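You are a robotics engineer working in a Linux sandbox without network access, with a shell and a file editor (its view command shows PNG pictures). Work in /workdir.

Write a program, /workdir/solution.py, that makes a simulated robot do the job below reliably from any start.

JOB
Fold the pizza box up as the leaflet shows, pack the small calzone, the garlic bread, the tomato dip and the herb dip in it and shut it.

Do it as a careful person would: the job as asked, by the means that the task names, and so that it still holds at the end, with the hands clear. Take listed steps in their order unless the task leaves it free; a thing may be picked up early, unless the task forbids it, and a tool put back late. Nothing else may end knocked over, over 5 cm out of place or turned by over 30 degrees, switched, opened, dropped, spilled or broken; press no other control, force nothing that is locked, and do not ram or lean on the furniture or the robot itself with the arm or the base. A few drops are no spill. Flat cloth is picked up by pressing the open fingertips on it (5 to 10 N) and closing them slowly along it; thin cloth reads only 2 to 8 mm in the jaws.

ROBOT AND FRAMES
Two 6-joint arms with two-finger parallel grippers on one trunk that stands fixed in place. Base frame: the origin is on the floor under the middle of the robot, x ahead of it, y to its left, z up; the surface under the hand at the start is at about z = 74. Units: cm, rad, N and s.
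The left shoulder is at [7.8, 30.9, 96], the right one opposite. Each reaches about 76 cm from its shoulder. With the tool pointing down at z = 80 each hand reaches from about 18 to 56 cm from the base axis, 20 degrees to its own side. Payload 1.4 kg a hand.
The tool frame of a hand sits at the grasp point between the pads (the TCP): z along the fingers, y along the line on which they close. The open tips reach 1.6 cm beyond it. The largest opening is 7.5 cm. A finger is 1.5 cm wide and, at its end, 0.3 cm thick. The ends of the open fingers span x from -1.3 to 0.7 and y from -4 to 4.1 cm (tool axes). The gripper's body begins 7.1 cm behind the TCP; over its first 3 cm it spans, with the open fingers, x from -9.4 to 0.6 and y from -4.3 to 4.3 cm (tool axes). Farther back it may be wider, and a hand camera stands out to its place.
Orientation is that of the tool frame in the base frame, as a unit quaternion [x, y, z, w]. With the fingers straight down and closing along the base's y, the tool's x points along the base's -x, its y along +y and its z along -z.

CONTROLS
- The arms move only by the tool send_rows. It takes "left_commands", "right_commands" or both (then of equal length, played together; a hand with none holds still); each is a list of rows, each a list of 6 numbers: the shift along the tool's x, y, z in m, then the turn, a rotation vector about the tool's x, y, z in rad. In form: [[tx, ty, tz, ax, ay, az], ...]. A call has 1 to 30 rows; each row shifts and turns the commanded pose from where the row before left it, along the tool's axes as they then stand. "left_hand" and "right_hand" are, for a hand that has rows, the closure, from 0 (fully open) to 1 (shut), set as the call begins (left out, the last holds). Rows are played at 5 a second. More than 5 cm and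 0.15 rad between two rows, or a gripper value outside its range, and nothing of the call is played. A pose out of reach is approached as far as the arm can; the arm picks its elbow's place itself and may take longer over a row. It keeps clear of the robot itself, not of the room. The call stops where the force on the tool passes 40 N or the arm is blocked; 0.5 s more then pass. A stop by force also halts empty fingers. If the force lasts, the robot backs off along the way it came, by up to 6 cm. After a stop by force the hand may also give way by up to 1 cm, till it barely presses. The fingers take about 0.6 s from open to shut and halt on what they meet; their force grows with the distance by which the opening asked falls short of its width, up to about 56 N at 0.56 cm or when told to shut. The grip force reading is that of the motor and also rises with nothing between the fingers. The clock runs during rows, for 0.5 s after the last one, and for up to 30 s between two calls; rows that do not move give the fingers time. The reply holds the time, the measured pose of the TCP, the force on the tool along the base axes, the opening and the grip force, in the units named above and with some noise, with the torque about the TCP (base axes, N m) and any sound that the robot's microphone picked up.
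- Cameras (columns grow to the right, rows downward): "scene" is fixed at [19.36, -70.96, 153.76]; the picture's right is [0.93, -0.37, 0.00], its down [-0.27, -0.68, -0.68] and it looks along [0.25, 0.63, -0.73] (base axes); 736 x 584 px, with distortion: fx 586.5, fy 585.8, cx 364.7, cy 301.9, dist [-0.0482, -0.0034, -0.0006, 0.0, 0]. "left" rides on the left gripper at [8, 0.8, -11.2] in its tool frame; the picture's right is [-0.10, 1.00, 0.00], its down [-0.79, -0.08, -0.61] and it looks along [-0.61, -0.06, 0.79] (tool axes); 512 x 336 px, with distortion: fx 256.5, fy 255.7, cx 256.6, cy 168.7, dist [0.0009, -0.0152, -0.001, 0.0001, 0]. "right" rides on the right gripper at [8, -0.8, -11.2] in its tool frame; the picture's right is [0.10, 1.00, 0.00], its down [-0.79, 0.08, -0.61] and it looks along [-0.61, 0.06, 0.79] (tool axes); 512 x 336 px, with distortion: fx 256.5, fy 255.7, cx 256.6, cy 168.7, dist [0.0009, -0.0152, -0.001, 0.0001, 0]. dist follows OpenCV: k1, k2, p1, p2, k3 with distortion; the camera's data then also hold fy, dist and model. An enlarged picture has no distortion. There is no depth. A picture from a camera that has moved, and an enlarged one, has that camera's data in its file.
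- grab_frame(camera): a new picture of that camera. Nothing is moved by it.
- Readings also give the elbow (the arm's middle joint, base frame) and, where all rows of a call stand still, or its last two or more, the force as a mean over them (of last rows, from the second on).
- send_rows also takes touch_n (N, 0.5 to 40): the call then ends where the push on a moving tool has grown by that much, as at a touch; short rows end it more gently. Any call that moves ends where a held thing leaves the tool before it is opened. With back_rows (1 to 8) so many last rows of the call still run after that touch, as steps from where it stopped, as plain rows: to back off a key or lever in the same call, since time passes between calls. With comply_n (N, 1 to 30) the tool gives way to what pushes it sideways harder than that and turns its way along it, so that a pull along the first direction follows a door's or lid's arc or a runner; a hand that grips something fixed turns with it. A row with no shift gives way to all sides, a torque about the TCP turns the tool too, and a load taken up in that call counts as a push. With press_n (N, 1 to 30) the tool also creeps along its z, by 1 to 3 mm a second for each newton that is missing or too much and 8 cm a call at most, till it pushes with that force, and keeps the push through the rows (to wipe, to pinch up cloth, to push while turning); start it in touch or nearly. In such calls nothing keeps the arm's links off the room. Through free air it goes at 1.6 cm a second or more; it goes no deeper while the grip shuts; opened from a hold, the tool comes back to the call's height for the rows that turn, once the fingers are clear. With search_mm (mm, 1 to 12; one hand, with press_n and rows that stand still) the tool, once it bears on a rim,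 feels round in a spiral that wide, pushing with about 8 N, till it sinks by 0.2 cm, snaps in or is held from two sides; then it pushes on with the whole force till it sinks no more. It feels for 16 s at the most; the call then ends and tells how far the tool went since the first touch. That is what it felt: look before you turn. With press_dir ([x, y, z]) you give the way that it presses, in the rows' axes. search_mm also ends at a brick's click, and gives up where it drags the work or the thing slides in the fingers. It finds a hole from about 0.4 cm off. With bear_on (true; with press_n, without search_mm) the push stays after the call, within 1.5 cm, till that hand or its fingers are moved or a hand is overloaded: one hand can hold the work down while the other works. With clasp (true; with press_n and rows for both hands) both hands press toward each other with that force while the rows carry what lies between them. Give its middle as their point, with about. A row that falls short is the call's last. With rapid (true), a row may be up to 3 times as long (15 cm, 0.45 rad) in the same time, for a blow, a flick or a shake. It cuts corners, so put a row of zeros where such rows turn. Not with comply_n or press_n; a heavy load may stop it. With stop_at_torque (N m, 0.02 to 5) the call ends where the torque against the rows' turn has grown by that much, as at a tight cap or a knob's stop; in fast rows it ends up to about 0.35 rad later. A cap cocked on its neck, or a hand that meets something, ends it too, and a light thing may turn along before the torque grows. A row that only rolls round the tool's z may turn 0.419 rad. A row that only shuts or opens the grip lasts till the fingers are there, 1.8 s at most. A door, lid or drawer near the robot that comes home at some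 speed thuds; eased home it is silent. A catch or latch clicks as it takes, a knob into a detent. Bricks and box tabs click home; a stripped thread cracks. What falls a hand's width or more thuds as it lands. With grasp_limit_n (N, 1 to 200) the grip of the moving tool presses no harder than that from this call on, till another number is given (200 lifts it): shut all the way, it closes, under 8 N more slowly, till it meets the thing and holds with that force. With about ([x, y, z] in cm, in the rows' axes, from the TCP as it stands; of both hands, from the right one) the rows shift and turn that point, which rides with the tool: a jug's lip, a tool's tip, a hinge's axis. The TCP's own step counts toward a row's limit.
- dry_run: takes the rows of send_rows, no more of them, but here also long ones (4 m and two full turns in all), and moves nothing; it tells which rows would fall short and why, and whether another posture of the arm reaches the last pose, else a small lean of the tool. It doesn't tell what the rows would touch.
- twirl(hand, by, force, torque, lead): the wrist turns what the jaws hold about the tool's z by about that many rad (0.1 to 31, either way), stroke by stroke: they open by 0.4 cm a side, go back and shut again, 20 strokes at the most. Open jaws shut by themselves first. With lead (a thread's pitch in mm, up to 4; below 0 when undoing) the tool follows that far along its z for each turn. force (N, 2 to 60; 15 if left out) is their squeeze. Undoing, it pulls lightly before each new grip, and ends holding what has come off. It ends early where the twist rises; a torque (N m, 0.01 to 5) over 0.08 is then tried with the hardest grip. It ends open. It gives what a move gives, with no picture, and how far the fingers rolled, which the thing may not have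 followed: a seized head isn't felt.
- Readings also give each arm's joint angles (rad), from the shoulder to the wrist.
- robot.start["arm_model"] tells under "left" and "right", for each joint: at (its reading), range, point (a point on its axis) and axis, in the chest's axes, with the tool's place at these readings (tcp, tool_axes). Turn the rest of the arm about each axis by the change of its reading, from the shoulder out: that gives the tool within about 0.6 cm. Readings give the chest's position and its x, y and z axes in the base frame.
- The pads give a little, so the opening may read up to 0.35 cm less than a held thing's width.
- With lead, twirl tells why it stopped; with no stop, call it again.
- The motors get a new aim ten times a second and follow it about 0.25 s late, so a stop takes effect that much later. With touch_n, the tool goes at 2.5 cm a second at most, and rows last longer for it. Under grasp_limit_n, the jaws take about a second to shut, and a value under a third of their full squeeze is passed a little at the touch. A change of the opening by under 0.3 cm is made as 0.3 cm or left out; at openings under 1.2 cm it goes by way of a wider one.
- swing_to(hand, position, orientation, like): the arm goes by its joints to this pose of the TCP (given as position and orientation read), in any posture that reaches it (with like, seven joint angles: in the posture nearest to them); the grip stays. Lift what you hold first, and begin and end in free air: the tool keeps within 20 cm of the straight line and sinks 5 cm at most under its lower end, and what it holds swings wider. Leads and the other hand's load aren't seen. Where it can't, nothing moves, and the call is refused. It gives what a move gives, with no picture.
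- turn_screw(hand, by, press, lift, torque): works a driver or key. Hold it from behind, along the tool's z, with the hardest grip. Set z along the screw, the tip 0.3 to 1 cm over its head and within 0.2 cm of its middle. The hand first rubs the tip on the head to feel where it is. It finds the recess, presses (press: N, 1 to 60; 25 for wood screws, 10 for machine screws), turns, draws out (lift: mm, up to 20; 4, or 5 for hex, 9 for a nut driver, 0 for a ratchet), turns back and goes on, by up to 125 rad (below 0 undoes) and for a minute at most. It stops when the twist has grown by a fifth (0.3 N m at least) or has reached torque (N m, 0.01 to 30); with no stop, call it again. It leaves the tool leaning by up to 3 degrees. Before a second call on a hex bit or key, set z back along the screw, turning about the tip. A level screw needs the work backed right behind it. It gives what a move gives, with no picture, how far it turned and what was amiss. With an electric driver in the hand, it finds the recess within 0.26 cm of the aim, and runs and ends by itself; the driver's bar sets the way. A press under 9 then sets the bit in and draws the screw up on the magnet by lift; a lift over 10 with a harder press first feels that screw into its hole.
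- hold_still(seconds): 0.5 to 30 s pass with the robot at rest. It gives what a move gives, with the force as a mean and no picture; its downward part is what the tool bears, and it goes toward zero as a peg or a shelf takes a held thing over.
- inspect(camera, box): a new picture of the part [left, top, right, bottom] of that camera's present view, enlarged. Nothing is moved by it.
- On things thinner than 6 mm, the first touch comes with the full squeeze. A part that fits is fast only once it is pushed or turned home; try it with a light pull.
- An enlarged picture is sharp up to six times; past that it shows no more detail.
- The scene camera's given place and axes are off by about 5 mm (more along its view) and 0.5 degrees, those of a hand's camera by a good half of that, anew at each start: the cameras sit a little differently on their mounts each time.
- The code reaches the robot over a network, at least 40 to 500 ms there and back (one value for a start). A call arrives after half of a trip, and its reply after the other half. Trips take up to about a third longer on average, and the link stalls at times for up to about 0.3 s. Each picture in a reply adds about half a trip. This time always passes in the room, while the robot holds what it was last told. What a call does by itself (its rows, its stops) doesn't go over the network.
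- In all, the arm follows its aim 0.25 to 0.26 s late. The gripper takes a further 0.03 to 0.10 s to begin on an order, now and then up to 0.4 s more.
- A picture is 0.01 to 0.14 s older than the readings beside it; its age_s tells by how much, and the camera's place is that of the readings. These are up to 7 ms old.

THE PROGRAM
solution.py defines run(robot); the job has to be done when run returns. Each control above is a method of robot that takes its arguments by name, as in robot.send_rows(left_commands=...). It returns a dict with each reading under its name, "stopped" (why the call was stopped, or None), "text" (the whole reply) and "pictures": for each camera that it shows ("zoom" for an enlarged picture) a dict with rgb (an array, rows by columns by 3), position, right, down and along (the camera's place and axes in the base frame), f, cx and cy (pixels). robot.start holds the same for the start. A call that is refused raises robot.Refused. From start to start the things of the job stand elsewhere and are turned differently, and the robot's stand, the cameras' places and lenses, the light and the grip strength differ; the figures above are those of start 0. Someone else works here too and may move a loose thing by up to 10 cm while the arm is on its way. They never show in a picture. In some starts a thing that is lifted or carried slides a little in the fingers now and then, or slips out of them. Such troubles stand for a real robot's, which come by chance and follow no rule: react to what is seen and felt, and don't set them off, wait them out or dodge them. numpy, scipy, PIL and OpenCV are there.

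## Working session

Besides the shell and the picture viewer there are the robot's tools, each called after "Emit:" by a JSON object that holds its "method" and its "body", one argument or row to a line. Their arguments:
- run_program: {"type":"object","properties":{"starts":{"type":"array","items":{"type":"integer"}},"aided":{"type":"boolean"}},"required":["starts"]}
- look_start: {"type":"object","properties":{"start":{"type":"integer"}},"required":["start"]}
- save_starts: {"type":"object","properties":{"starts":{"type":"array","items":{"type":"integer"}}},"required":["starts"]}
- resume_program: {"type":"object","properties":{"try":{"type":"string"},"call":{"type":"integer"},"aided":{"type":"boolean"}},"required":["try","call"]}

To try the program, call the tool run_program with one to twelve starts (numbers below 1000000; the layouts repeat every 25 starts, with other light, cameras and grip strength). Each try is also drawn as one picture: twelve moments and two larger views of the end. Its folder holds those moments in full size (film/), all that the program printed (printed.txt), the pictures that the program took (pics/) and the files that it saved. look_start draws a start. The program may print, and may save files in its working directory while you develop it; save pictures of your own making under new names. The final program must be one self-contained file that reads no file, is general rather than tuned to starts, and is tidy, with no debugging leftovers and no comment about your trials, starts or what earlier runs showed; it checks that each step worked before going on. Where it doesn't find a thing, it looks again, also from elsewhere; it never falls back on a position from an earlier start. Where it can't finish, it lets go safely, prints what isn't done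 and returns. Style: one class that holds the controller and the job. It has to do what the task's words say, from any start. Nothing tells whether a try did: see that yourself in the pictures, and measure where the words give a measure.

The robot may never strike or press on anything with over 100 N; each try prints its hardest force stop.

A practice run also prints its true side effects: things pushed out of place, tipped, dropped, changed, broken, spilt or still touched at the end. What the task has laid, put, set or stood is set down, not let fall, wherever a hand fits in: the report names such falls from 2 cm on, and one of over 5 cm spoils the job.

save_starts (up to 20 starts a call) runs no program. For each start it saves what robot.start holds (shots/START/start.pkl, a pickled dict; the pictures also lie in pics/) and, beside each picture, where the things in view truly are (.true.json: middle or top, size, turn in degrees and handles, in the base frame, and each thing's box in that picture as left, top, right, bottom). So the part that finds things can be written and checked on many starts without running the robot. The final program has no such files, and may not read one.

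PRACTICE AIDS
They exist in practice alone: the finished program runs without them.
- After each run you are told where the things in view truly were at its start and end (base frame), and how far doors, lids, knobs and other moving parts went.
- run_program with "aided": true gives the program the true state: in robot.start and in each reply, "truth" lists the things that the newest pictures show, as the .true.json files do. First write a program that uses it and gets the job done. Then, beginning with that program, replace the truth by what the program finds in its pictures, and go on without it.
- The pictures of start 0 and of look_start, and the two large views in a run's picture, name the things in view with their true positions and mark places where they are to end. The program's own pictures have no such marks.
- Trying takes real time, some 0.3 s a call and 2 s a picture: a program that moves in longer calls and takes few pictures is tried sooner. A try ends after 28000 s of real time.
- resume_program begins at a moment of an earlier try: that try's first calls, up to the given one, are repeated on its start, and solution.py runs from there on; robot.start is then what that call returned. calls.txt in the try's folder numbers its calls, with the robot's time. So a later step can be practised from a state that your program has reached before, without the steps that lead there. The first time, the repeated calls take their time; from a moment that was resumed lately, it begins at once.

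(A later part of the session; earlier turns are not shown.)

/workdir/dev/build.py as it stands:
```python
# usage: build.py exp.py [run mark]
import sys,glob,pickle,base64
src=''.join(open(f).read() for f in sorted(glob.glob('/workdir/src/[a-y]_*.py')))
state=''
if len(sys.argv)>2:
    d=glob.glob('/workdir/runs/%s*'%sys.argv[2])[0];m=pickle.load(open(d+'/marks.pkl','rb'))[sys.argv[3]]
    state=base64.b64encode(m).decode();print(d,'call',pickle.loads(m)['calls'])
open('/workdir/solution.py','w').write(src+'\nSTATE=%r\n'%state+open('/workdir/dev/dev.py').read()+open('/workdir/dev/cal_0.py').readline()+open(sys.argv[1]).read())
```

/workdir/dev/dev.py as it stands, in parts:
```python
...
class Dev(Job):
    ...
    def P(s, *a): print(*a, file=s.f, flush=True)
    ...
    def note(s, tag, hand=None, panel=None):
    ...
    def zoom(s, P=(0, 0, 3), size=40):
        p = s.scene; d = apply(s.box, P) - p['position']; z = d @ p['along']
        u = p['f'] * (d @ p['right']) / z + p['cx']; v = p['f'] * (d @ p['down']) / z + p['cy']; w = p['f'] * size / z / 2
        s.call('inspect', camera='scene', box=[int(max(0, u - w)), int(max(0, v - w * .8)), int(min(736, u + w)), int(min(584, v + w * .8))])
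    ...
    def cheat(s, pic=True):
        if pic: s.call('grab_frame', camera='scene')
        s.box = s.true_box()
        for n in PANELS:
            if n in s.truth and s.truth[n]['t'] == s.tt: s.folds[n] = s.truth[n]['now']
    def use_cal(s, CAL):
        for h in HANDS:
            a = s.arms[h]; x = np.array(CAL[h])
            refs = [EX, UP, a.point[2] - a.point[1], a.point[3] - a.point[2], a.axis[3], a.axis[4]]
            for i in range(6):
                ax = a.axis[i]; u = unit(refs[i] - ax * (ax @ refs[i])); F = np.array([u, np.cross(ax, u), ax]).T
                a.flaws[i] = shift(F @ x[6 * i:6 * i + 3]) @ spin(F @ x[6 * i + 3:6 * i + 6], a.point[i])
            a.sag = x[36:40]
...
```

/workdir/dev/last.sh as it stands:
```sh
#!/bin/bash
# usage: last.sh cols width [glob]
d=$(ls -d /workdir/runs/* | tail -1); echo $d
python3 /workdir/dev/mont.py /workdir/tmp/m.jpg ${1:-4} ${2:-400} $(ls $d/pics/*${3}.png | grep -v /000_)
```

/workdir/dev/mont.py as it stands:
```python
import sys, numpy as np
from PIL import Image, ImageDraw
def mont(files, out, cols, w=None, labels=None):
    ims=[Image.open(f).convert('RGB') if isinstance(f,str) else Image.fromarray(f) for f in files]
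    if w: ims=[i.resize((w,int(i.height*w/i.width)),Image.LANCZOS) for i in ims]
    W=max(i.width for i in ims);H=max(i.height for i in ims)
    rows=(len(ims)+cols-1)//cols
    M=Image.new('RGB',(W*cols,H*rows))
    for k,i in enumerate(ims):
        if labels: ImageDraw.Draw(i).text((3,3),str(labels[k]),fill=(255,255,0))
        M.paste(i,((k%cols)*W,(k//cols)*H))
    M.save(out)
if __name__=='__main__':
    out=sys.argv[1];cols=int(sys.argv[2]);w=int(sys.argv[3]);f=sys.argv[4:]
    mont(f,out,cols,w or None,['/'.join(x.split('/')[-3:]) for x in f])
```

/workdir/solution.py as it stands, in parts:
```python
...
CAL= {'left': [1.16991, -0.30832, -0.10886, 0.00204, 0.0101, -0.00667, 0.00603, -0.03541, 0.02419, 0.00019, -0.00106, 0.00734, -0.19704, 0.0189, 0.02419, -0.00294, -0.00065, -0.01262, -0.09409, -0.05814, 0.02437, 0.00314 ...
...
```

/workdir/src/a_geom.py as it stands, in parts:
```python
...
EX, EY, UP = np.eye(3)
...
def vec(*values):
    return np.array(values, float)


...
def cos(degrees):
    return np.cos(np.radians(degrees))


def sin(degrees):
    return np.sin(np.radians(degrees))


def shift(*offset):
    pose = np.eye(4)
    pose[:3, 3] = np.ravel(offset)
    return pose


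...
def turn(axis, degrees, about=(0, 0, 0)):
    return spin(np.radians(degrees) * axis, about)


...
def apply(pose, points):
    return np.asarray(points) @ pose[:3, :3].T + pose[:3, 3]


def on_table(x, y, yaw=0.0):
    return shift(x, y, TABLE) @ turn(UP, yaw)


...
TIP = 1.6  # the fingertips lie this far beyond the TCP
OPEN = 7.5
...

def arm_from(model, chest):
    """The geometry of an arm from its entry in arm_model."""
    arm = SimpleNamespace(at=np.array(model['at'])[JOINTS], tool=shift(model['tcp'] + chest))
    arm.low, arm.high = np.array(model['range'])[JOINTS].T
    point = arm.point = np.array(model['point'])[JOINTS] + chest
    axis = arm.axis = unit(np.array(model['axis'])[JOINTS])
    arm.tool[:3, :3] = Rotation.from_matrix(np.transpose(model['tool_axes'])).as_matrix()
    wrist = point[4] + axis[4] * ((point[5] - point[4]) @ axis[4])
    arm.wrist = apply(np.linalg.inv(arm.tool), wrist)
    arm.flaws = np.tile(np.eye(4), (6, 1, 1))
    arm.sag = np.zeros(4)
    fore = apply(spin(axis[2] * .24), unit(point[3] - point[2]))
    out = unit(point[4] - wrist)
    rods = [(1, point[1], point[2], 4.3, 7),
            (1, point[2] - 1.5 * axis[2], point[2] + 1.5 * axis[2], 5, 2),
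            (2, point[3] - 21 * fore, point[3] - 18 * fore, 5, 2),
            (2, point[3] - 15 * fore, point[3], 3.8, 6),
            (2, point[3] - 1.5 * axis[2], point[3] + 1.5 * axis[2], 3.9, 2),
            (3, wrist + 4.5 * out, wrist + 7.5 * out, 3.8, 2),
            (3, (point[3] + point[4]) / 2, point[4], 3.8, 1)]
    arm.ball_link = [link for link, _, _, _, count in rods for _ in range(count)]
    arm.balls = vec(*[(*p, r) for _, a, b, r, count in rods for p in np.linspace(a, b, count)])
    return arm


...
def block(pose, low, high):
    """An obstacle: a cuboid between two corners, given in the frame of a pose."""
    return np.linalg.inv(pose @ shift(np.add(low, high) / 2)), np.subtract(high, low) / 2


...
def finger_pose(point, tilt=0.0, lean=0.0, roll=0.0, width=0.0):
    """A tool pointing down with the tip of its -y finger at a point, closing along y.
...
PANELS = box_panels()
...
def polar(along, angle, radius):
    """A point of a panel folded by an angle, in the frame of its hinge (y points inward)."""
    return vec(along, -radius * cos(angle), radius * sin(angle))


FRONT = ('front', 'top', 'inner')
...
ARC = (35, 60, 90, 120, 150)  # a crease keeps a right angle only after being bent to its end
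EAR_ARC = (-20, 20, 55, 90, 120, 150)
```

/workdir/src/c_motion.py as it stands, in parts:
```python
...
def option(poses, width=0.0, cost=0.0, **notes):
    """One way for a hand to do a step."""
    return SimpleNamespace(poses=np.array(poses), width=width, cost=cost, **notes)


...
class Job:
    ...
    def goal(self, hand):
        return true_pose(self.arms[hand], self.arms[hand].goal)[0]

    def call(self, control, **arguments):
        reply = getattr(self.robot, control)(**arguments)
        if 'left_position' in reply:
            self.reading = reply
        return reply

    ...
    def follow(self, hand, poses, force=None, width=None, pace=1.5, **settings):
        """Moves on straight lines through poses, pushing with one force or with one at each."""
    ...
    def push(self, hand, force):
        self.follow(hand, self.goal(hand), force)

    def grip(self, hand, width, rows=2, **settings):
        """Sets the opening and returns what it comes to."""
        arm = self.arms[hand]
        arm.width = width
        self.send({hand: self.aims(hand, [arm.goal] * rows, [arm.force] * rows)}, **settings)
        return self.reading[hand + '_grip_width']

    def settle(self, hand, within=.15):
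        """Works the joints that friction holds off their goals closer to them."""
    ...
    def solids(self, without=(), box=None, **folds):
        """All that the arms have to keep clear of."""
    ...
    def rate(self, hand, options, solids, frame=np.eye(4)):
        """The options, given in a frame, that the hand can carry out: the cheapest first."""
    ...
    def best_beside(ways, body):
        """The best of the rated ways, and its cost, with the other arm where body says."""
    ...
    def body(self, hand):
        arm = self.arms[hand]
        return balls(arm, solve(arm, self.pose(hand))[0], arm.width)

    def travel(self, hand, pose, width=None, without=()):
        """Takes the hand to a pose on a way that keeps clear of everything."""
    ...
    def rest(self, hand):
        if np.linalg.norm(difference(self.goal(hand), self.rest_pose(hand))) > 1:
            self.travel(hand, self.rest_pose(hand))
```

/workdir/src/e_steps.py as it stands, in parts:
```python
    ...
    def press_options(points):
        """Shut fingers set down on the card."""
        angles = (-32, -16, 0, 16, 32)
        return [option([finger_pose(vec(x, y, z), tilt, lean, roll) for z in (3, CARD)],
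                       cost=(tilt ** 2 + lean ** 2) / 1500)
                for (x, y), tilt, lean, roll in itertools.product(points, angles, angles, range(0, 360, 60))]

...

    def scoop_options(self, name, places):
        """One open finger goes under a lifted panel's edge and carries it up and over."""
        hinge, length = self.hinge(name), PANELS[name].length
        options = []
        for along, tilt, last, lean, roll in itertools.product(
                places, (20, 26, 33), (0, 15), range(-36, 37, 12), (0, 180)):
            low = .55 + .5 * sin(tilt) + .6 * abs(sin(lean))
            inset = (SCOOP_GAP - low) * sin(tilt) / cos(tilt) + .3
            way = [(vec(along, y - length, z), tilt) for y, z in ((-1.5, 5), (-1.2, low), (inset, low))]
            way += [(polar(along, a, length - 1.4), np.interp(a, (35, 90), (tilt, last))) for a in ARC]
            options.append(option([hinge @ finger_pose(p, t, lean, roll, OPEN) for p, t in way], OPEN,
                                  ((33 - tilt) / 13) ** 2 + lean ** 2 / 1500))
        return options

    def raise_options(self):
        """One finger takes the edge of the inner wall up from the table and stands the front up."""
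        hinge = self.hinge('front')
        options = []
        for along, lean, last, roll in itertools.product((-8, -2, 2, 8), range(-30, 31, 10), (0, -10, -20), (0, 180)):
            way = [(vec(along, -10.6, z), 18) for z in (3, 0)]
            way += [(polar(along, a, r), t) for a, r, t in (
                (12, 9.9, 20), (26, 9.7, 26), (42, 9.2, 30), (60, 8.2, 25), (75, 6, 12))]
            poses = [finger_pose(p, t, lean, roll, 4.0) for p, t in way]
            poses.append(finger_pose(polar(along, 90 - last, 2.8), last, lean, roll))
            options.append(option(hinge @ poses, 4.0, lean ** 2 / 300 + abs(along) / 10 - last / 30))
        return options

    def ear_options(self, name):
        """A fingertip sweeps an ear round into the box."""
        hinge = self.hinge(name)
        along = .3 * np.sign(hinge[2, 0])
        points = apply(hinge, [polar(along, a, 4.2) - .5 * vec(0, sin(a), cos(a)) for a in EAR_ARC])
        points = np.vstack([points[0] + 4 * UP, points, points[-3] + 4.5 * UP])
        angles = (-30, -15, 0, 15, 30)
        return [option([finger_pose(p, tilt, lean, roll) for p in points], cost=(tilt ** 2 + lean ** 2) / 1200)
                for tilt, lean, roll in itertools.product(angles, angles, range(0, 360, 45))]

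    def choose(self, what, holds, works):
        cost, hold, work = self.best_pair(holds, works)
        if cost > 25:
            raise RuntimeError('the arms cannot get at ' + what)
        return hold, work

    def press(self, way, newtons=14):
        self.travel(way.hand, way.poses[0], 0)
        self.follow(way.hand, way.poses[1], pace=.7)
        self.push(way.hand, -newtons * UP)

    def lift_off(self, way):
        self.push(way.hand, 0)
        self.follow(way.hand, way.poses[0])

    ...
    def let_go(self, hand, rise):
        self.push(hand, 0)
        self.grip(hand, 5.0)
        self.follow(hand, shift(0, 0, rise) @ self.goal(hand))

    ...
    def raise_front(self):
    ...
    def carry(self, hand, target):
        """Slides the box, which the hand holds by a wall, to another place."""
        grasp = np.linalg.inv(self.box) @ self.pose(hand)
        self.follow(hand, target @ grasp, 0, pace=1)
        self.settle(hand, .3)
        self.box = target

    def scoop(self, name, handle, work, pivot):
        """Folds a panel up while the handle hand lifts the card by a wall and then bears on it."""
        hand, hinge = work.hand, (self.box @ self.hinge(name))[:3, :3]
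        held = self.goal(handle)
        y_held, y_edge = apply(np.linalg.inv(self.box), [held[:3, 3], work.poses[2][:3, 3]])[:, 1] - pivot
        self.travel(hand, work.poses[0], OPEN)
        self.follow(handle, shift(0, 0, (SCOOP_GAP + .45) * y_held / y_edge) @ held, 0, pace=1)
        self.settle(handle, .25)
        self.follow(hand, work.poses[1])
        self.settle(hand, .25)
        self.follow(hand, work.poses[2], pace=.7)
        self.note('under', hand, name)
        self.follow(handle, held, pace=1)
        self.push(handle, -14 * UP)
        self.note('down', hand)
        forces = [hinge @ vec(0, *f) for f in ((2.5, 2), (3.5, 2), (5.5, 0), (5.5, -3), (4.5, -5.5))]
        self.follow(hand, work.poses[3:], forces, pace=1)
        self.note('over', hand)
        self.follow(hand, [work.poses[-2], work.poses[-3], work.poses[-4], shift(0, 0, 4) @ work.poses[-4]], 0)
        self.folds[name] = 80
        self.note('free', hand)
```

```bash
cd /workdir && python3 - <<'E'
s=open('src/e_steps.py').read()
a=s.index("    def ear_options");b=s.index("    def choose")
s=s[:a]+'''    def flatten_options(self):
        """Shut fingers lay the front down again and keep it there."""
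        hinge = self.hinge('front')
        way = ((80, 12), (68, 8.3), (45, 8.3), (22, 8.3), (1, 8.3))
        return [option([hinge @ finger_pose(polar(along, a, r), tilt * (1 - a / 80), lean, roll) for a, r in way],
                       cost=(tilt ** 2 + lean ** 2) / 2000)
                for along, tilt, lean, roll in itertools.product(
                    (-7, 0, 7), (0, 18, 36), (-32, -16, 0, 16, 32), (0, 180, -30, 30, 150, 210))]

    def ear_options(self, name):
        """A fingertip sweeps an ear round into the box."""
        hinge = self.hinge(name)
        points = apply(hinge, [polar(.8 * np.sign(hinge[2, 0]), a, 3.9) for a in EAR_ARC])
        ahead = vec(*[(0, sin(a), cos(a)) for a in EAR_ARC]) @ hinge[:3, :3].T
        angles = (-30, -15, 0, 15, 30)
        options = []
        for tilt, lean, roll in itertools.product(angles, angles, range(0, 360, 45)):
            hand = finger_pose(np.zeros(3), tilt, lean, roll)
            outline = apply(hand, TIP_OUTLINE) * (1, 1, 0)
            weight = np.exp(3 * ahead @ outline.T)
            way = points - weight @ outline / weight.sum(1)[:, None]
            way = [way[0] + 4 * UP, *way, way[-2] + UP / 2, way[-2] + 4 * UP]
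            options.append(option([shift(p) @ hand for p in way], cost=(tilt ** 2 + lean ** 2) / 1200
                                  + (outline @ ahead[-1]).max() / 2))
        return options

    def roll_options(self):
        """One finger rolls the inner wall over the ears while the other backs the front wall."""
        hinge = self.hinge('front')
        options = []
        for along, lean, roll in itertools.product((-2, 0, 2), range(-30, 31, 10), (0, 180)):
            options.append(option([hinge @ finger_pose(vec(along, y, z), tilt, lean, roll, -width)
                                   for y, z, tilt, width, _, _ in ROLL], ROLL[0][3], lean ** 2 / 500))
        return options

'''+s[b:]
a=s.index("    def scoop(")
s=s[:a]+'''    def scoop(self, name, handle, work, lift):
        """Folds a panel up while the handle hand lifts the card by a wall and then bears on it."""
        hand, hinge = work.hand, (self.box @ self.hinge(name))[:3, :3]
        held = self.goal(handle)
        self.travel(hand, work.poses[0], OPEN)
        self.follow(handle, lift @ held, 0, pace=1)
        self.follow(hand, work.poses[1])
        self.settle(hand, .25)
        self.follow(hand, work.poses[2], pace=.7)
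        self.note('under', hand, name)
        self.follow(handle, held, pace=1)
        self.push(handle, -14 * UP)
        self.note('down', hand)
        forces = [hinge @ vec(0, *f) for f in ((2.5, 2), (3.5, 2), (5.5, 0), (5.5, -3), (4.5, -5.5))]
        self.follow(hand, work.poses[3:], forces, pace=1)
        self.note('over', hand)
        self.follow(hand, [work.poses[-2], work.poses[-3], work.poses[-4], shift(0, 0, 4) @ work.poses[-4]], 0)
        self.folds[name] = 80
        self.note('free', hand)

    def fold_ears(self):
        hold = None
        for name in [name for name in PANELS if 'ear' in name]:
            works = self.rate(self.rear_hand, self.ear_options(name), self.solids([name], front=0), self.box)
            cost, work = self.best_beside(works, self.body(self.front_hand)) if hold else (np.inf, None)
            if cost > 5:
                if hold:
                    self.lift_off(hold)
                    self.folds['front'] = 20
                holds = self.rate(self.front_hand, self.flatten_options(), self.solids(FRONT), self.box)
                for way in holds:
                    way.body.middle = way.body.middle[-1:]
                hold, work = self.choose('the ' + name, holds, works)
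                self.rest(self.rear_hand)
                self.travel(hold.hand, hold.poses[0], 0)
                self.follow(hold.hand, hold.poses[1:], pace=1.2)
                self.push(hold.hand, -16 * UP)
                self.folds['front'] = 0
                self.note('flat', hold.hand)
            self.travel(work.hand, work.poses[0], 0)
            self.follow(work.hand, work.poses[1:-2], pace=1.2)
            self.settle(work.hand, .4)
            self.note('ear', work.hand)
            self.follow(work.hand, work.poses[-2:])
            self.folds[name] = 80
        self.lift_off(hold)
        self.folds['front'] = 20
        self.note('off', hold.hand)

    def roll_front(self):
        hand = self.front_hand
        points = itertools.product((-4, 0, 4), (1, 5))
        hold, work = self.choose(
            'the inner wall',
            self.rate(self.rear_hand, self.press_options(points), self.solids(), self.box),
            self.rate(hand, self.roll_options(), self.solids(FRONT + ('left front ear', 'right front ear')), self.box))
        self.press(hold)
        self.travel(hand, work.poses[0], work.width)
        forces = [self.box[:3, :3] @ (0, y, z) for *_, y, z in ROLL]
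        for width, rows in itertools.groupby(range(1, len(ROLL)), lambda k: ROLL[k][3]):
            rows = list(rows)
            self.follow(hand, work.poses[rows], [forces[k] for k in rows], width, pace=1)
            self.note('roll', hand)
            self.call('grab_frame', camera=hand)
        self.grip(hand, 0, 6, grasp_limit_n=25)
        self.note('squeezed', hand)
        self.lift_off(hold)

'''
open('src/e_steps.py','w').write(s)
s=open('src/a_geom.py').read().replace('''EAR_ARC = (-20, 20, 55, 90, 120, 150)
''','''EAR_ARC = (-20, 20, 55, 90, 115, 142)
# Rolling the inner wall in: y and z of the inner fingertip, tilt, opening, and force in y and z.
ROLL = ((-10, 10, 25, 5.5, 0, 0), (-9.3, 4.3, 25, 5.5, 0, 0), (-5.9, 5.7, 25, 5.5, 0, 0),
        (-3, 7.8, 22, 5.5, 1.5, .5), (0, 8.5, 20, 5.5, 2, 0), (2, 8.3, 20, 5.5, 2.5, -.5),
        (3.3, 7.1, 20, 5.5, 2, -2), (3.7, 5.2, 20, 5.5, 1.5, -3),
        (3.7, 4.2, 14, 4.2, 2, -3), (3.2, 3.1, 7, 3.4, 2, -3), (2.3, 2.2, 0, 2.4, 2, -2),
        (1.2, 1.8, 0, 1.3, 2, 0))
''').replace('''

def arm_from(''','''TIP_OUTLINE = vec(*[(x, side * y, z) for side in (1, -1) for x, y, z in (
    (.5, .3, TIP), (-.6, .3, TIP), (.5, .6, .3), (-2, .6, .3))])


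def arm_from(''');open('src/a_geom.py','w').write(s)
E
cat > dev/x1.py <<'E'
def begin(s):
    s.use_cal(CAL); s.cheat(False); s.front_hand, s.rear_hand = 'right', 'left'; s.table_edge = 25.5
    s.things['leaflet'] = block(on_table(64.4, -7, -3) @ turn(EY, 20), (0, -22, 0), (3, 22, 35))
    for n, size in (('tomato dip', (2.5, 2.5, 3)), ('herb dip', (2.5, 2.5, 3)), ('small calzone', (5.2, 2.7, 4)), ('garlic bread', (5.2, 2.3, 3.4))):
        t = s.truth[n]; s.things[n] = block(on_table(*t['centre'][:2], t['yaw']), (-size[0], -size[1], 0), size)
    s.rest('left'); s.rest('right')
def front(s):
    s.raise_front(); s.cheat()
def sides(s):
    s.rest('left')
    for name, pose in (('left side', on_table(42, -8, 0)), ('right side', on_table(37, -6, 32))):
        s.carry('right', pose); s.cheat(); s.note('carried', 'right')
        ways = s.rate('left', s.scoop_options(name, (0, 3, 6)), s.solids([name]), s.box)
        cost, work = s.best_beside(ways, s.body('right')); s.P(name, len(ways), cost)
        y = apply(np.linalg.inv(s.box) @ work.poses[2], TIP * UP)[1]
        s.scoop(name, 'right', work, shift(0, 0, 3.3 + .25 * (y + 10))); s.cheat(); s.note('seen')
def ears(s):
    s.let_go('right', 9); s.cheat(); s.note('let go')
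    s.fold_ears(); s.rest('left'); s.rest('right'); s.zoom(); s.cheat(False); s.note('seen')
def front2(s):
    s.raise_front(); s.let_go('right', 9); s.rest('left'); s.rest('right'); s.zoom(); s.cheat(False); s.note('seen')
def roll(s):
    s.roll_front(); s.let_go('right', 6); s.rest('left'); s.rest('right'); s.zoom(); s.cheat(False); s.note('seen')
STEPS = [begin, front, sides, ears, front2, roll]
E
python3 dev/build.py dev/x1.py 017 front
```

```text
/workdir/runs/017_start0 call 73
```

Emit:
{"method": "resume_program", "body": {
  "try": "017_start0",
  "call": 73,
  "aided": true
}}

```text
start 0: the program ran to its end; ended at 163 s after 102 calls; force stops 0; side effects: none; picture: runs/018_start0/film.png
truly, at the start (base frame, cm): pizza box middle [47.5, -14.2, 74.1], turned -1.0 degrees; small calzone middle [54.0, 33.8, 76.5], turned 142.0 degrees; pizza box inside top [47.5, -14.0, 74.3], turned -1.0 degrees; garlic bread middle [43.7, 42.0, 76.2], turned 142.0 degrees; tomato dip middle [33.7, -41.8, 75.5], turned -107.0 degrees; herb dip middle [56.1, -43.2, 75.5], turned 125.0 degrees; serving board middle [49.4, 37.6, 74.5], turned 52.0 degrees; pizza box left side middle [35.4, -13.9, 74.1], turned to 0.0 degrees (shut 90.0, open 0.0); pizza box left front ear middle [35.1, -26.7, 74.1], turned to -0.0 degrees (shut 90.0, open 0.0); pizza box left back ear middle [35.7, -1.3, 74.1], turned to 0.0 degrees (shut 90.0, open 0.0); pizza box lid flap middle [48.4, 22.2, 74.1], turned to 0.0 degrees (shut 90.0, open 0.0); pizza box front wall middle [47.2, -26.8, 74.1], turned to -0.0 degrees (shut 90.0, open 0.0); pizza box back wall middle [47.8, -1.6, 74.1], turned to -0.0 degrees (shut 90.0, open 0.0); pizza box wall top middle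 [47.1, -29.6, 74.1], turned to -0.0 degrees (shut 90.0, open 0.0); pizza box inner wall middle [47.1, -32.4, 74.1], turned to 0.0 degrees (shut 90.0, open 0.0); pizza box left lid wing middle [37.0, 11.1, 74.1], turned to 0.0 degrees (shut 90.0, open 0.0)
truly, at the end (base frame, cm): pizza box middle [34.9, -5.3, 74.2], turned 37.0 degrees; small calzone middle [54.1, 34.1, 76.5], turned 143.0 degrees; pizza box inside top [34.7, -5.2, 74.3], turned 37.0 degrees; garlic bread middle [43.7, 42.2, 76.2], turned 143.0 degrees; tomato dip middle [33.7, -41.8, 75.5], turned -107.0 degrees; herb dip middle [56.1, -43.2, 75.5], turned 125.0 degrees; pizza box left front ear middle [32.8, -22.7, 74.4], turned to -0.4 degrees (shut 90.0, open 0.0); pizza box left side middle [25.1, -12.5, 74.5], turned to 7.3 degrees (shut 90.0, open 0.0); pizza box front wall middle [42.4, -15.4, 74.7], turned to 13.7 degrees (shut 90.0, open 0.0); pizza box wall top middle [44.0, -17.5, 75.4], turned to -0.5 degrees (shut 90.0, open 0.0); pizza box inner wall middle [45.6, -19.7, 76.0], turned to 0.3 degrees (shut 90.0, open 0.0); pizza box right front ear middle [52.1, -8.3, 74.6], turned to 0.9 degrees (shut 90.0, open 0.0); pizza box left back ear middle [17.7, -2.4, 74.5], turned to 0.5 degrees (shut 90.0, open 0.0); pizza box back wall middle [27.3, 4.8, 74.2], turned to -0.0 degrees (shut 90.0, open 0.0); pizza box right side middle [44.5, 1.9, 74.6], turned to 10.2 degrees (shut 90.0, open 0.0); pizza box right back ear middle [37.0, 12.0, 74.6], turned to 0.8 degrees (shut 90.0, open 0.0)
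truly, parts that move: pizza box left side turns from 90 (shut) to 0 (open) degrees: 0 at the start, 0 to 27.9 on the way, 7.3 at the end; pizza box left front ear turns from 90 (shut) to 0 (open) degrees: -0 at the start, -0.4 to 8.4 on the way, -0.4 at the end; pizza box left back ear turns from 90 (shut) to 0 (open) degrees: 0 at the start, 0 to 4.2 on the way, 0.5 at the end; pizza box lid flap turns from 90 (shut) to 0 (open) degrees: 0 at the start, 0 to 0.4 on the way, 0.4 at the end; pizza box front wall turns from 90 (shut) to 0 (open) degrees: -0 at the start, -0.5 to 99 on the way, 13.7 at the end; pizza box back wall turns from 90 (shut) to 0 (open) degrees: -0 at the start, -4.2 to 6 on the way, -0 at the end; pizza box wall top turns from 90 (shut) to 0 (open) degrees: -0 at the start, -1.2 to 9.5 on the way, -0.5 at the end; pizza box inner wall turns from 90 (shut) to 0 (open) degrees: 0 at the start, -0.8 to 8.4 on the way, 0.3 at the end
```

```bash
cd /workdir && d=$(ls -d runs/* | tail -1); cat $d/log.txt; tail -1 $d/calls.txt; dev/last.sh 4 400
```

```text
carried r [-2.4 -9.9 2.9] e [ 0.2 -0.2 0.1] F [ 3. -1. 1.] w0.20 pb=[42.4, -8.5, 74.1]/-1/0 lfe=1 lbe=1 fr=90 to=1 in=1 rfe=1 rbe=1
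left side 24 34.601889773695476
under l [-10. 0. 2.6] e [-0.2 0. -0.3] F [-1. 0. 1.] w7.49 z3.4 pb=[42.5, -8.3, 77.4]/-1/13 lbe=2 fr=77 ba=6
down l [-10.2 0.1 2.4] e [-0.4 0.1 -0.5] F [-2. 1. 0.] w7.49 pb=[42.4, -8.3, 75.8]/-1/9 ls=8 lfe=8 lbe=1 fr=99 ba=-4 rfe=9
over l [-8.8 1.5 0.6] e [-5.8 1.5 -2.3] F [-15. 4. 12.] w7.49 pb=[43.2, -8.0, 74.2]/-4/0 ls=28 lfe=1 fr=90 ba=1 rfe=1
free l [-8.7 0.1 8. ] e [-0.9 0.1 -0.4] F [-0. -1. -1.] w7.49 pb=[43.3, -7.9, 74.2]/-4/0 ls=10 fr=89
seen
carried r [ -2.3 -10.2 2.9] e [0.2 0.3 0.2] F [ 5. -0. 2.] w0.20 pb=[36.8, -5.6, 74.2]/31/0 fr=88 ba=0
right side 40 0.384
under l [9.6 6.1 2.9] e [-0.1 0.1 -0.4] F [ 2. -2. -1.] w7.49 z4.9 pb=[36.9, -5.9, 78.8]/33/12 fr=77 ba=4
down l [9.8 6. 2.6] e [ 0.1 0. -0.6] F [ 3. -2. -2.] w7.49 pb=[36.3, -6.2, 74.8]/33/4 lfe=3 fr=93 ba=-3 rfe=4 rs=3
over l [6. 7.3 1. ] e [ 3.1 1.3 -0.9] F [11. -0. 4.] w7.53 pb=[34.8, -7.1, 74.1]/41/0 lfe=1 fr=89 ba=1 to=0 rfe=1 rs=28
free l [8. 5.8 8.4] e [ 0.2 -0.2 0.1] F [-0. -0. -1.] w7.49 pb=[35.1, -6.8, 74.2]/38/0 ba=0 to=1 rs=10
seen
== sides: call 141, 125 s
let go pb=[35.0, -5.1, 74.2]/37/0 fr=56
plan the left front ear 74 11 hold 0.2 work 1.5 crowd -0.16
flat r [ -7. -18.4 0.1] e [ 0. 0.1 -0.2] F [-1. 1. 16.] w0.00 pb=[35.1, -5.3, 74.2]/37/0 fr=0 to=0 in=0
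ear l [-11.3 -7.6 2.5] e [ 0.2 0.2 -0.5] F [-1. -3. -1.] w0.00 ls=7 lfe=0
Traceback (most recent call last):
  File "solution.py", line 878, in run
    if step.__name__ not in s.done: step(s); s.mark(step.__name__)
                                    ~~~~^^^
  File "solution.py", line 902, in ears
    s.fold_ears(); s.rest('left'); s.rest('right'); s.zoom(); s.cheat(False); s.note('seen')
    ~~~~~~~~~~~^^
  File "solution.py", line 768, in fold_ears
    hold, work = self.choose('the ' + name, holds, works)
                 ~~~~~~~~~~~^^^^^^^^^^^^^^^^^^^^^^^^^^^^^
  File "solution.py", line 849, in choose
    t = time.time(); h, w = Job.choose(s, what, holds, works)
                            ~~~~~~~~~~^^^^^^^^^^^^^^^^^^^^^^^
  File "solution.py", line 671, in choose
    raise RuntimeError('the arms cannot get at ' + what)
RuntimeError: the arms cannot get at the left back ear

end pb=[34.9, -5.3, 74.2]/37/0 fr=14
175 163.1 s grab_frame
/workdir/runs/018_start0
```

```bash
cd /workdir && python3 - <<'E'
s=open('src/e_steps.py').read()
a=s.index("    def scoop_options");b=s.index("    def raise_options")
s=s[:a]+'''    def scoop_options(self, name, places):
        """One open finger goes under a lifted panel's edge and carries it up and over."""
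        hinge, length = self.hinge(name), PANELS[name].length
        options = []
        for along, tilt, lean, roll in itertools.product(places, (16, 20), range(-30, 31, 10), (0, 180)):
            low = .8 + .6 * abs(sin(lean))
            inset = OPEN * sin(tilt) ** 2 + .3
            way = [(vec(along, y - length, z), t) for y, z, t in (
                (-1.5, 6, tilt), (-1.2, low, tilt), (inset, low, tilt), (1.4, low, 0),
                (.5 * length, .35 * length, -3), (length - .2, .45 * length, -3),
                (.4 * length, .4 * length, 5), (-.2, 1.6, 8))]
            way += [(polar(along, a, length - 1.4), 8 * (a < 90)) for a in ARC]
            options.append(option([hinge @ finger_pose(p, t, lean, roll, OPEN) for p, t in way], OPEN,
                                  (20 - tilt) / 4 + lean ** 2 / 1200))
        return options

'''+s[b:]
a=s.index("        forces = [hinge @ vec(0, *f) for f in ((2.5");b=s.index("        self.note('over'")
s=s[:a]+'''        forces = [hinge @ vec(0, *f) for f in (
            (4, -2), (4.5, -1), (5, 0), (0, 0), (0, 0), (1, 0), (3, .5), (5.5, 0), (5.5, -3), (4.5, -5.5))]
        self.follow(hand, work.poses[3], forces[0], pace=1)
        self.note('low', hand)
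        self.follow(hand, work.poses[4:6], forces[1:3], pace=1)
        self.note('up', hand)
        self.follow(hand, work.poses[6:8], forces[3:5], pace=1)
        self.note('back', hand)
        self.follow(hand, work.poses[8:], forces[5:], pace=1)
'''+s[b:]
open('src/e_steps.py','w').write(s)
E
sed -i "s/on_table(42, -8, 0)/on_table(43, -11, 0)/; s/    s.let_go('right', 9); s.cheat(); s.note('let go')/    s.carry('right', on_table(42, -9, 10)); s.let_go('right', 9); s.cheat(); s.note('let go')/; s/(0, 3, 6)/(-2, 0, 2)/; s/3.3 + .25/2.8 + .25/" dev/x1.py
python3 dev/build.py dev/x1.py 017 front
cat > dev/r.sh <<'E'
#!/bin/bash
cd /workdir; d=$(ls -d runs/* | tail -1); grep -v '^ *[~^]*$' $d/log.txt; tail -1 $d/calls.txt; dev/last.sh ${1:-4} ${2:-400} $3 >/dev/null
E
chmod +x dev/r.sh
```

```text
/workdir/runs/017_start0 call 73
```

Emit:
{"method": "resume_program", "body": {
  "try": "017_start0",
  "call": 73,
  "aided": true
}}

```text
start 0: the program ran to its end; ended at 162 s after 95 calls; force stops 0; side effects: pz box inner is still touched; picture: runs/019_start0/film.png
truly, at the start (base frame, cm): pizza box middle [47.5, -14.2, 74.1], turned -1.0 degrees; small calzone middle [54.0, 33.8, 76.5], turned 142.0 degrees; pizza box inside top [47.5, -14.0, 74.3], turned -1.0 degrees; garlic bread middle [43.7, 42.0, 76.2], turned 142.0 degrees; tomato dip middle [33.7, -41.8, 75.5], turned -107.0 degrees; herb dip middle [56.1, -43.2, 75.5], turned 125.0 degrees; serving board middle [49.4, 37.6, 74.5], turned 52.0 degrees; pizza box left side middle [35.4, -13.9, 74.1], turned to 0.0 degrees (shut 90.0, open 0.0); pizza box left front ear middle [35.1, -26.7, 74.1], turned to -0.0 degrees (shut 90.0, open 0.0); pizza box left back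 ear middle [35.7, -1.3, 74.1], turned to 0.0 degrees (shut 90.0, open 0.0); pizza box lid flap middle [48.4, 22.2, 74.1], turned to 0.0 degrees (shut 90.0, open 0.0); pizza box front wall middle [47.2, -26.8, 74.1], turned to -0.0 degrees (shut 90.0, open 0.0); pizza box back wall middle [47.8, -1.6, 74.1], turned to -0.0 degrees (shut 90.0, open 0.0); pizza box wall top middle [47.1, -29.6, 74.1], turned to -0.0 degrees (shut 90.0, open 0.0); pizza box inner wall middle [47.1, -32.4, 74.1], turned to 0.0 degrees (shut 90.0, open 0.0); pizza box left lid wing middle [37.0, 11.1, 74.1], turned to 0.0 degrees (shut 90.0, open 0.0)
truly, at the end (base frame, cm): pizza box middle [41.4, -6.2, 74.2], turned 10.0 degrees; small calzone middle [54.0, 33.8, 76.5], turned 142.0 degrees; pizza box inside top [41.4, -6.0, 74.3], turned 10.0 degrees; garlic bread middle [43.7, 42.0, 76.2], turned 142.0 degrees; tomato dip middle [33.7, -41.8, 75.5], turned -107.0 degrees; herb dip middle [56.1, -43.2, 75.5], turned 125.0 degrees; pizza box inner wall middle [44.7, -24.1, 74.1], turned to 0.4 degrees (shut 90.0, open 0.0); pizza box left front ear middle [31.8, -20.9, 74.2], turned to -0.0 degrees (shut 90.0, open 0.0); pizza box wall top middle [44.2, -21.4, 74.2], turned to -0.5 degrees (shut 90.0, open 0.0); pizza box left side middle [29.5, -8.3, 74.2], turned to -0.0 degrees (shut 90.0, open 0.0); pizza box front wall middle [43.7, -18.6, 74.2], turned to 0.0 degrees (shut 90.0, open 0.0); pizza box right side middle [53.3, -4.0, 74.2], turned to 0.5 degrees (shut 90.0, open 0.0); pizza box left back ear middle [27.3, 4.0, 74.2], turned to 0.6 degrees (shut 90.0, open 0.0); pizza box back wall middle [39.2, 6.2, 74.2], turned to -0.0 degrees (shut 90.0, open 0.0); box leaflet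 middle [73.5, -7.8, 87.3], turned -89.0 degrees; pizza box right back ear middle [51.1, 8.3, 74.2], turned to 0.9 degrees (shut 90.0, open 0.0)
truly, parts that move: pizza box left side turns from 90 (shut) to 0 (open) degrees: 0 at the start, 0 to 12 on the way, -0 at the end; pizza box left front ear turns from 90 (shut) to 0 (open) degrees: -0 at the start, -0 to 3.3 on the way, -0 at the end; pizza box left back ear turns from 90 (shut) to 0 (open) degrees: 0 at the start, 0 to 3.4 on the way, 0.6 at the end; pizza box lid flap turns from 90 (shut) to 0 (open) degrees: 0 at the start, 0 to 0.4 on the way, 0.4 at the end; pizza box front wall turns from 90 (shut) to 0 (open) degrees: -0 at the start, -0 to 93.7 on the way, 0 at the end; pizza box back wall turns from 90 (shut) to 0 (open) degrees: -0 at the start, -3 to 6.4 on the way, -0 at the end; pizza box wall top turns from 90 (shut) to 0 (open) degrees: -0 at the start, -0.5 to 1.2 on the way, -0.5 at the end; pizza box inner wall turns from 90 (shut) to 0 (open) degrees: 0 at the start, 0 to 1.3 on the way, 0.4 at the end
```

```bash
/workdir/dev/r.sh
```

```text
carried r [-2.3 -9.9 2.9] e [0.2 0. 0.1] F [3. 1. 1.] w0.20 pb=[43.2, -11.1, 74.2]/-1/0 lfe=1 lbe=1 fr=90 to=1 in=1 rfe=1 rbe=1
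left side 14 3.0194394615793207
under l [-10.3 2.2 2.1] e [-0.4 0.2 -0.4] F [-4. 3. 1.] w7.49 z3.4 pb=[43.3, -11.2, 77.4]/-1/13 lbe=3 fr=76 ba=6
down l [-10.4 2.3 1.8] e [-0.6 0.3 -0.7] F [-2. 1. 0.] w7.49 pb=[43.6, -10.9, 74.5]/-1/2 ls=5 lfe=2 lbe=1 fr=91 ba=-2 rfe=2
low l [-9.9 2.6 0.8] e [-0.6 0.6 -0.5] F [-8. 1. 3.] w7.49 pb=[43.6, -10.9, 74.1]/-2/0 ls=12 lfe=1 fr=89 ba=0 rfe=1
up l [-2.9 2. 3.2] e [ 3.2 -0. 1. ] F [-0. 2. 1.] w7.49 pb=[44.1, -11.0, 74.2]/-3/0 ls=0
back l [-11.2 2.2 1.9] e [-0.2 0.2 -0.4] F [ 2. -1. -1.] w7.49
over l [-0.7 3.5 0.9] e [ 2.2 1.5 -1. ] F [-2. 2. 2.] w7.49 pb=[44.1, -11.0, 74.1]/-3/0
free l [-7.7 1.8 7.7] e [ 0. -0.2 -0. ] F [-0. -1. -1.] w7.49
seen
carried r [ -2.5 -10. 2.8] e [-0. 0.1 0.1] F [-1. -0. 1.] w0.20 pb=[37.0, -5.9, 74.2]/32/0
right side 10 2.9145122570783157
under l [9.8 2.3 2.1] e [-0.1 0.3 -0.4] F [ 3. -2. -1.] w7.49 z3.3 pb=[36.8, -6.2, 77.4]/33/13 fr=76 ba=6 rbe=3
down l [10.1 2.3 2. ] e [ 0.2 0.3 -0.6] F [ 2. -3. -1.] w7.49 pb=[36.2, -6.1, 74.2]/33/0 fr=89 ba=0 rbe=1 rs=2
low l [9.5 2.2 0.9] e [ 0.1 0.2 -0.4] F [ 6. -2. -0.] w7.49 pb=[36.2, -6.1, 74.1]/33/0 rs=3
up l [8.3 2.5 1.6] e [ 2.2 0.5 -0.5] F [11. -2. -1.] w7.49 pb=[35.6, -6.4, 74.3]/36/1 ba=-1 rs=12
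back l [11.3 1.9 2.3] e [ 0.3 -0.1 0. ] F [-2. 3. 1.] w7.49 pb=[35.6, -6.5, 74.1]/36/0 fr=88 ba=0 rs=1
over l [-0.3 4.2 0.9] e [-3.2 2.2 -1. ] F [-1. 2. 14.] w7.49
free l [8.1 1.6 7.7] e [ 0.4 -0.4 0.1] F [ 0. -0. -1.] w7.49 pb=[35.6, -6.4, 74.2]/36/0
seen
== sides: call 133, 126 s
let go pb=[41.4, -6.2, 74.2]/10/0 fr=51
plan the left front ear 82 2 hold 0.1 work 1.6 crowd -0.18
flat r [ 6.5 -18.2 0.2] e [-0.5 0.3 -0.1] F [-2. 1. 20.] w0.00 fr=0 to=0 in=0
ear l [-11.6 -7.6 2.4] e [-0. -0.2 -0.1] F [ 0. -0. -2.] w0.00 lfe=0
DRY left hand would fall short: row 4, 5 (row 4: the arm would meet the other arm; short by 0.4 cm and 0.0 rad; no clear posture reaches the last pose from here; it does with the tool turned by [-0.157, -0.192, 0.07] rad about the base axes)
last):
  File "solution.py", line 887, in run
    if step.__name__ not in s.done: step(s); s.mark(step.__name__)
  File "solution.py", line 911, in ears
    s.fold_ears(); s.rest('left'); s.rest('right'); s.zoom(); s.cheat(False); s.note('seen')
  File "solution.py", line 788, in fold_ears
    self.follow(work.hand, work.poses[-2:])
  File "solution.py", line 436, in follow
    self.send({hand: self.aims(hand, solve_true(arm, way), pushes)}, **settings)
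  File "solution.py", line 392, in send
    self.lose_track(aims, 'a move is out of reach')
  File "solution.py", line 406, in lose_track
    raise RuntimeError(why)
RuntimeError: a move is out of reach
end
168 162.3 s grab_frame
```

```bash
cd /workdir && ls -la . src dev && wc -l src/* dev/*.py
```

```text
.:
total 112
drwxr-xr-x  9 agent agent  4096 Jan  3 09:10 .
drwxr-xr-x 22 root  root   4096 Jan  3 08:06 ..
drwxr-xr-x  2 agent agent  4096 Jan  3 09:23 dev
drwxr-xr-x  2 agent agent  4096 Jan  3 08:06 pics
drwxr-xr-x 20 agent agent  4096 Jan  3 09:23 runs
drwxr-xr-x 27 agent agent  4096 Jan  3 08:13 shots
-rw-r--r--  1 agent agent 69692 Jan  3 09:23 solution.py
drwxr-xr-x  2 agent agent  4096 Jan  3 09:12 src
drwxr-xr-x  3 agent agent  4096 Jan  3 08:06 start0
drwxr-xr-x  2 agent agent  4096 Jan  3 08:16 tmp

dev:
total 100
drwxr-xr-x 2 agent agent  4096 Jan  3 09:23 .
drwxr-xr-x 9 agent agent  4096 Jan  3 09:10 ..
-rw-r--r-- 1 agent agent 12435 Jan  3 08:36 base.py
-rw-r--r-- 1 agent agent  3754 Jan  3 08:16 base0.py
-rw-r--r-- 1 agent agent   529 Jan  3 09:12 build.py
-rw-r--r-- 1 agent agent  1682 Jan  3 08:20 cal0.py
-rw-r--r-- 1 agent agent   662 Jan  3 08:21 cal1.py
-rw-r--r-- 1 agent agent  2501 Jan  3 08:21 cal_0.py
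-rw-r--r-- 1 agent agent  1304 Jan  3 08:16 cam.py
-rw-r--r-- 1 agent agent  4837 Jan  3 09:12 dev.py
-rw-r--r-- 1 agent agent  1153 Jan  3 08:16 e1.py
-rw-r--r-- 1 agent agent  1676 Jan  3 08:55 e2.py
-rw-r--r-- 1 agent agent  4293 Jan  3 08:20 fit0.py
-rw-r--r-- 1 agent agent   351 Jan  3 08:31 keys.py
-rwxr-xr-x 1 agent agent   199 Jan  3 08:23 last.sh
-rw-r--r-- 1 agent agent   764 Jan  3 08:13 mont.py
-rw-r--r-- 1 agent agent   278 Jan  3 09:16 off.py
-rw-r--r-- 1 agent agent  1016 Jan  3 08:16 poses.json
-rwxr-xr-x 1 agent agent   152 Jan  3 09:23 r.sh
-rw-r--r-- 1 agent agent  1613 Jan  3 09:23 x1.py

src:
total 52
drwxr-xr-x 2 agent agent  4096 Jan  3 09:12 .
drwxr-xr-x 9 agent agent  4096 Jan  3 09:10 ..
-rw-r--r-- 1 agent agent 13210 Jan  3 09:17 a_geom.py
-rw-r--r-- 1 agent agent 13007 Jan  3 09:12 c_motion.py
-rw-r--r-- 1 agent agent 11355 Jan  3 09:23 e_steps.py
  315 src/a_geom.py
  269 src/c_motion.py
  228 src/e_steps.py
  225 dev/base.py
   75 dev/base0.py
    8 dev/build.py
   24 dev/cal0.py
   16 dev/cal1.py
    2 dev/cal_0.py
   30 dev/cam.py
   77 dev/dev.py
   25 dev/e1.py
   30 dev/e2.py
   75 dev/fit0.py
    7 dev/keys.py
   15 dev/mont.py
    4 dev/off.py
   24 dev/x1.py
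 1449 total
```

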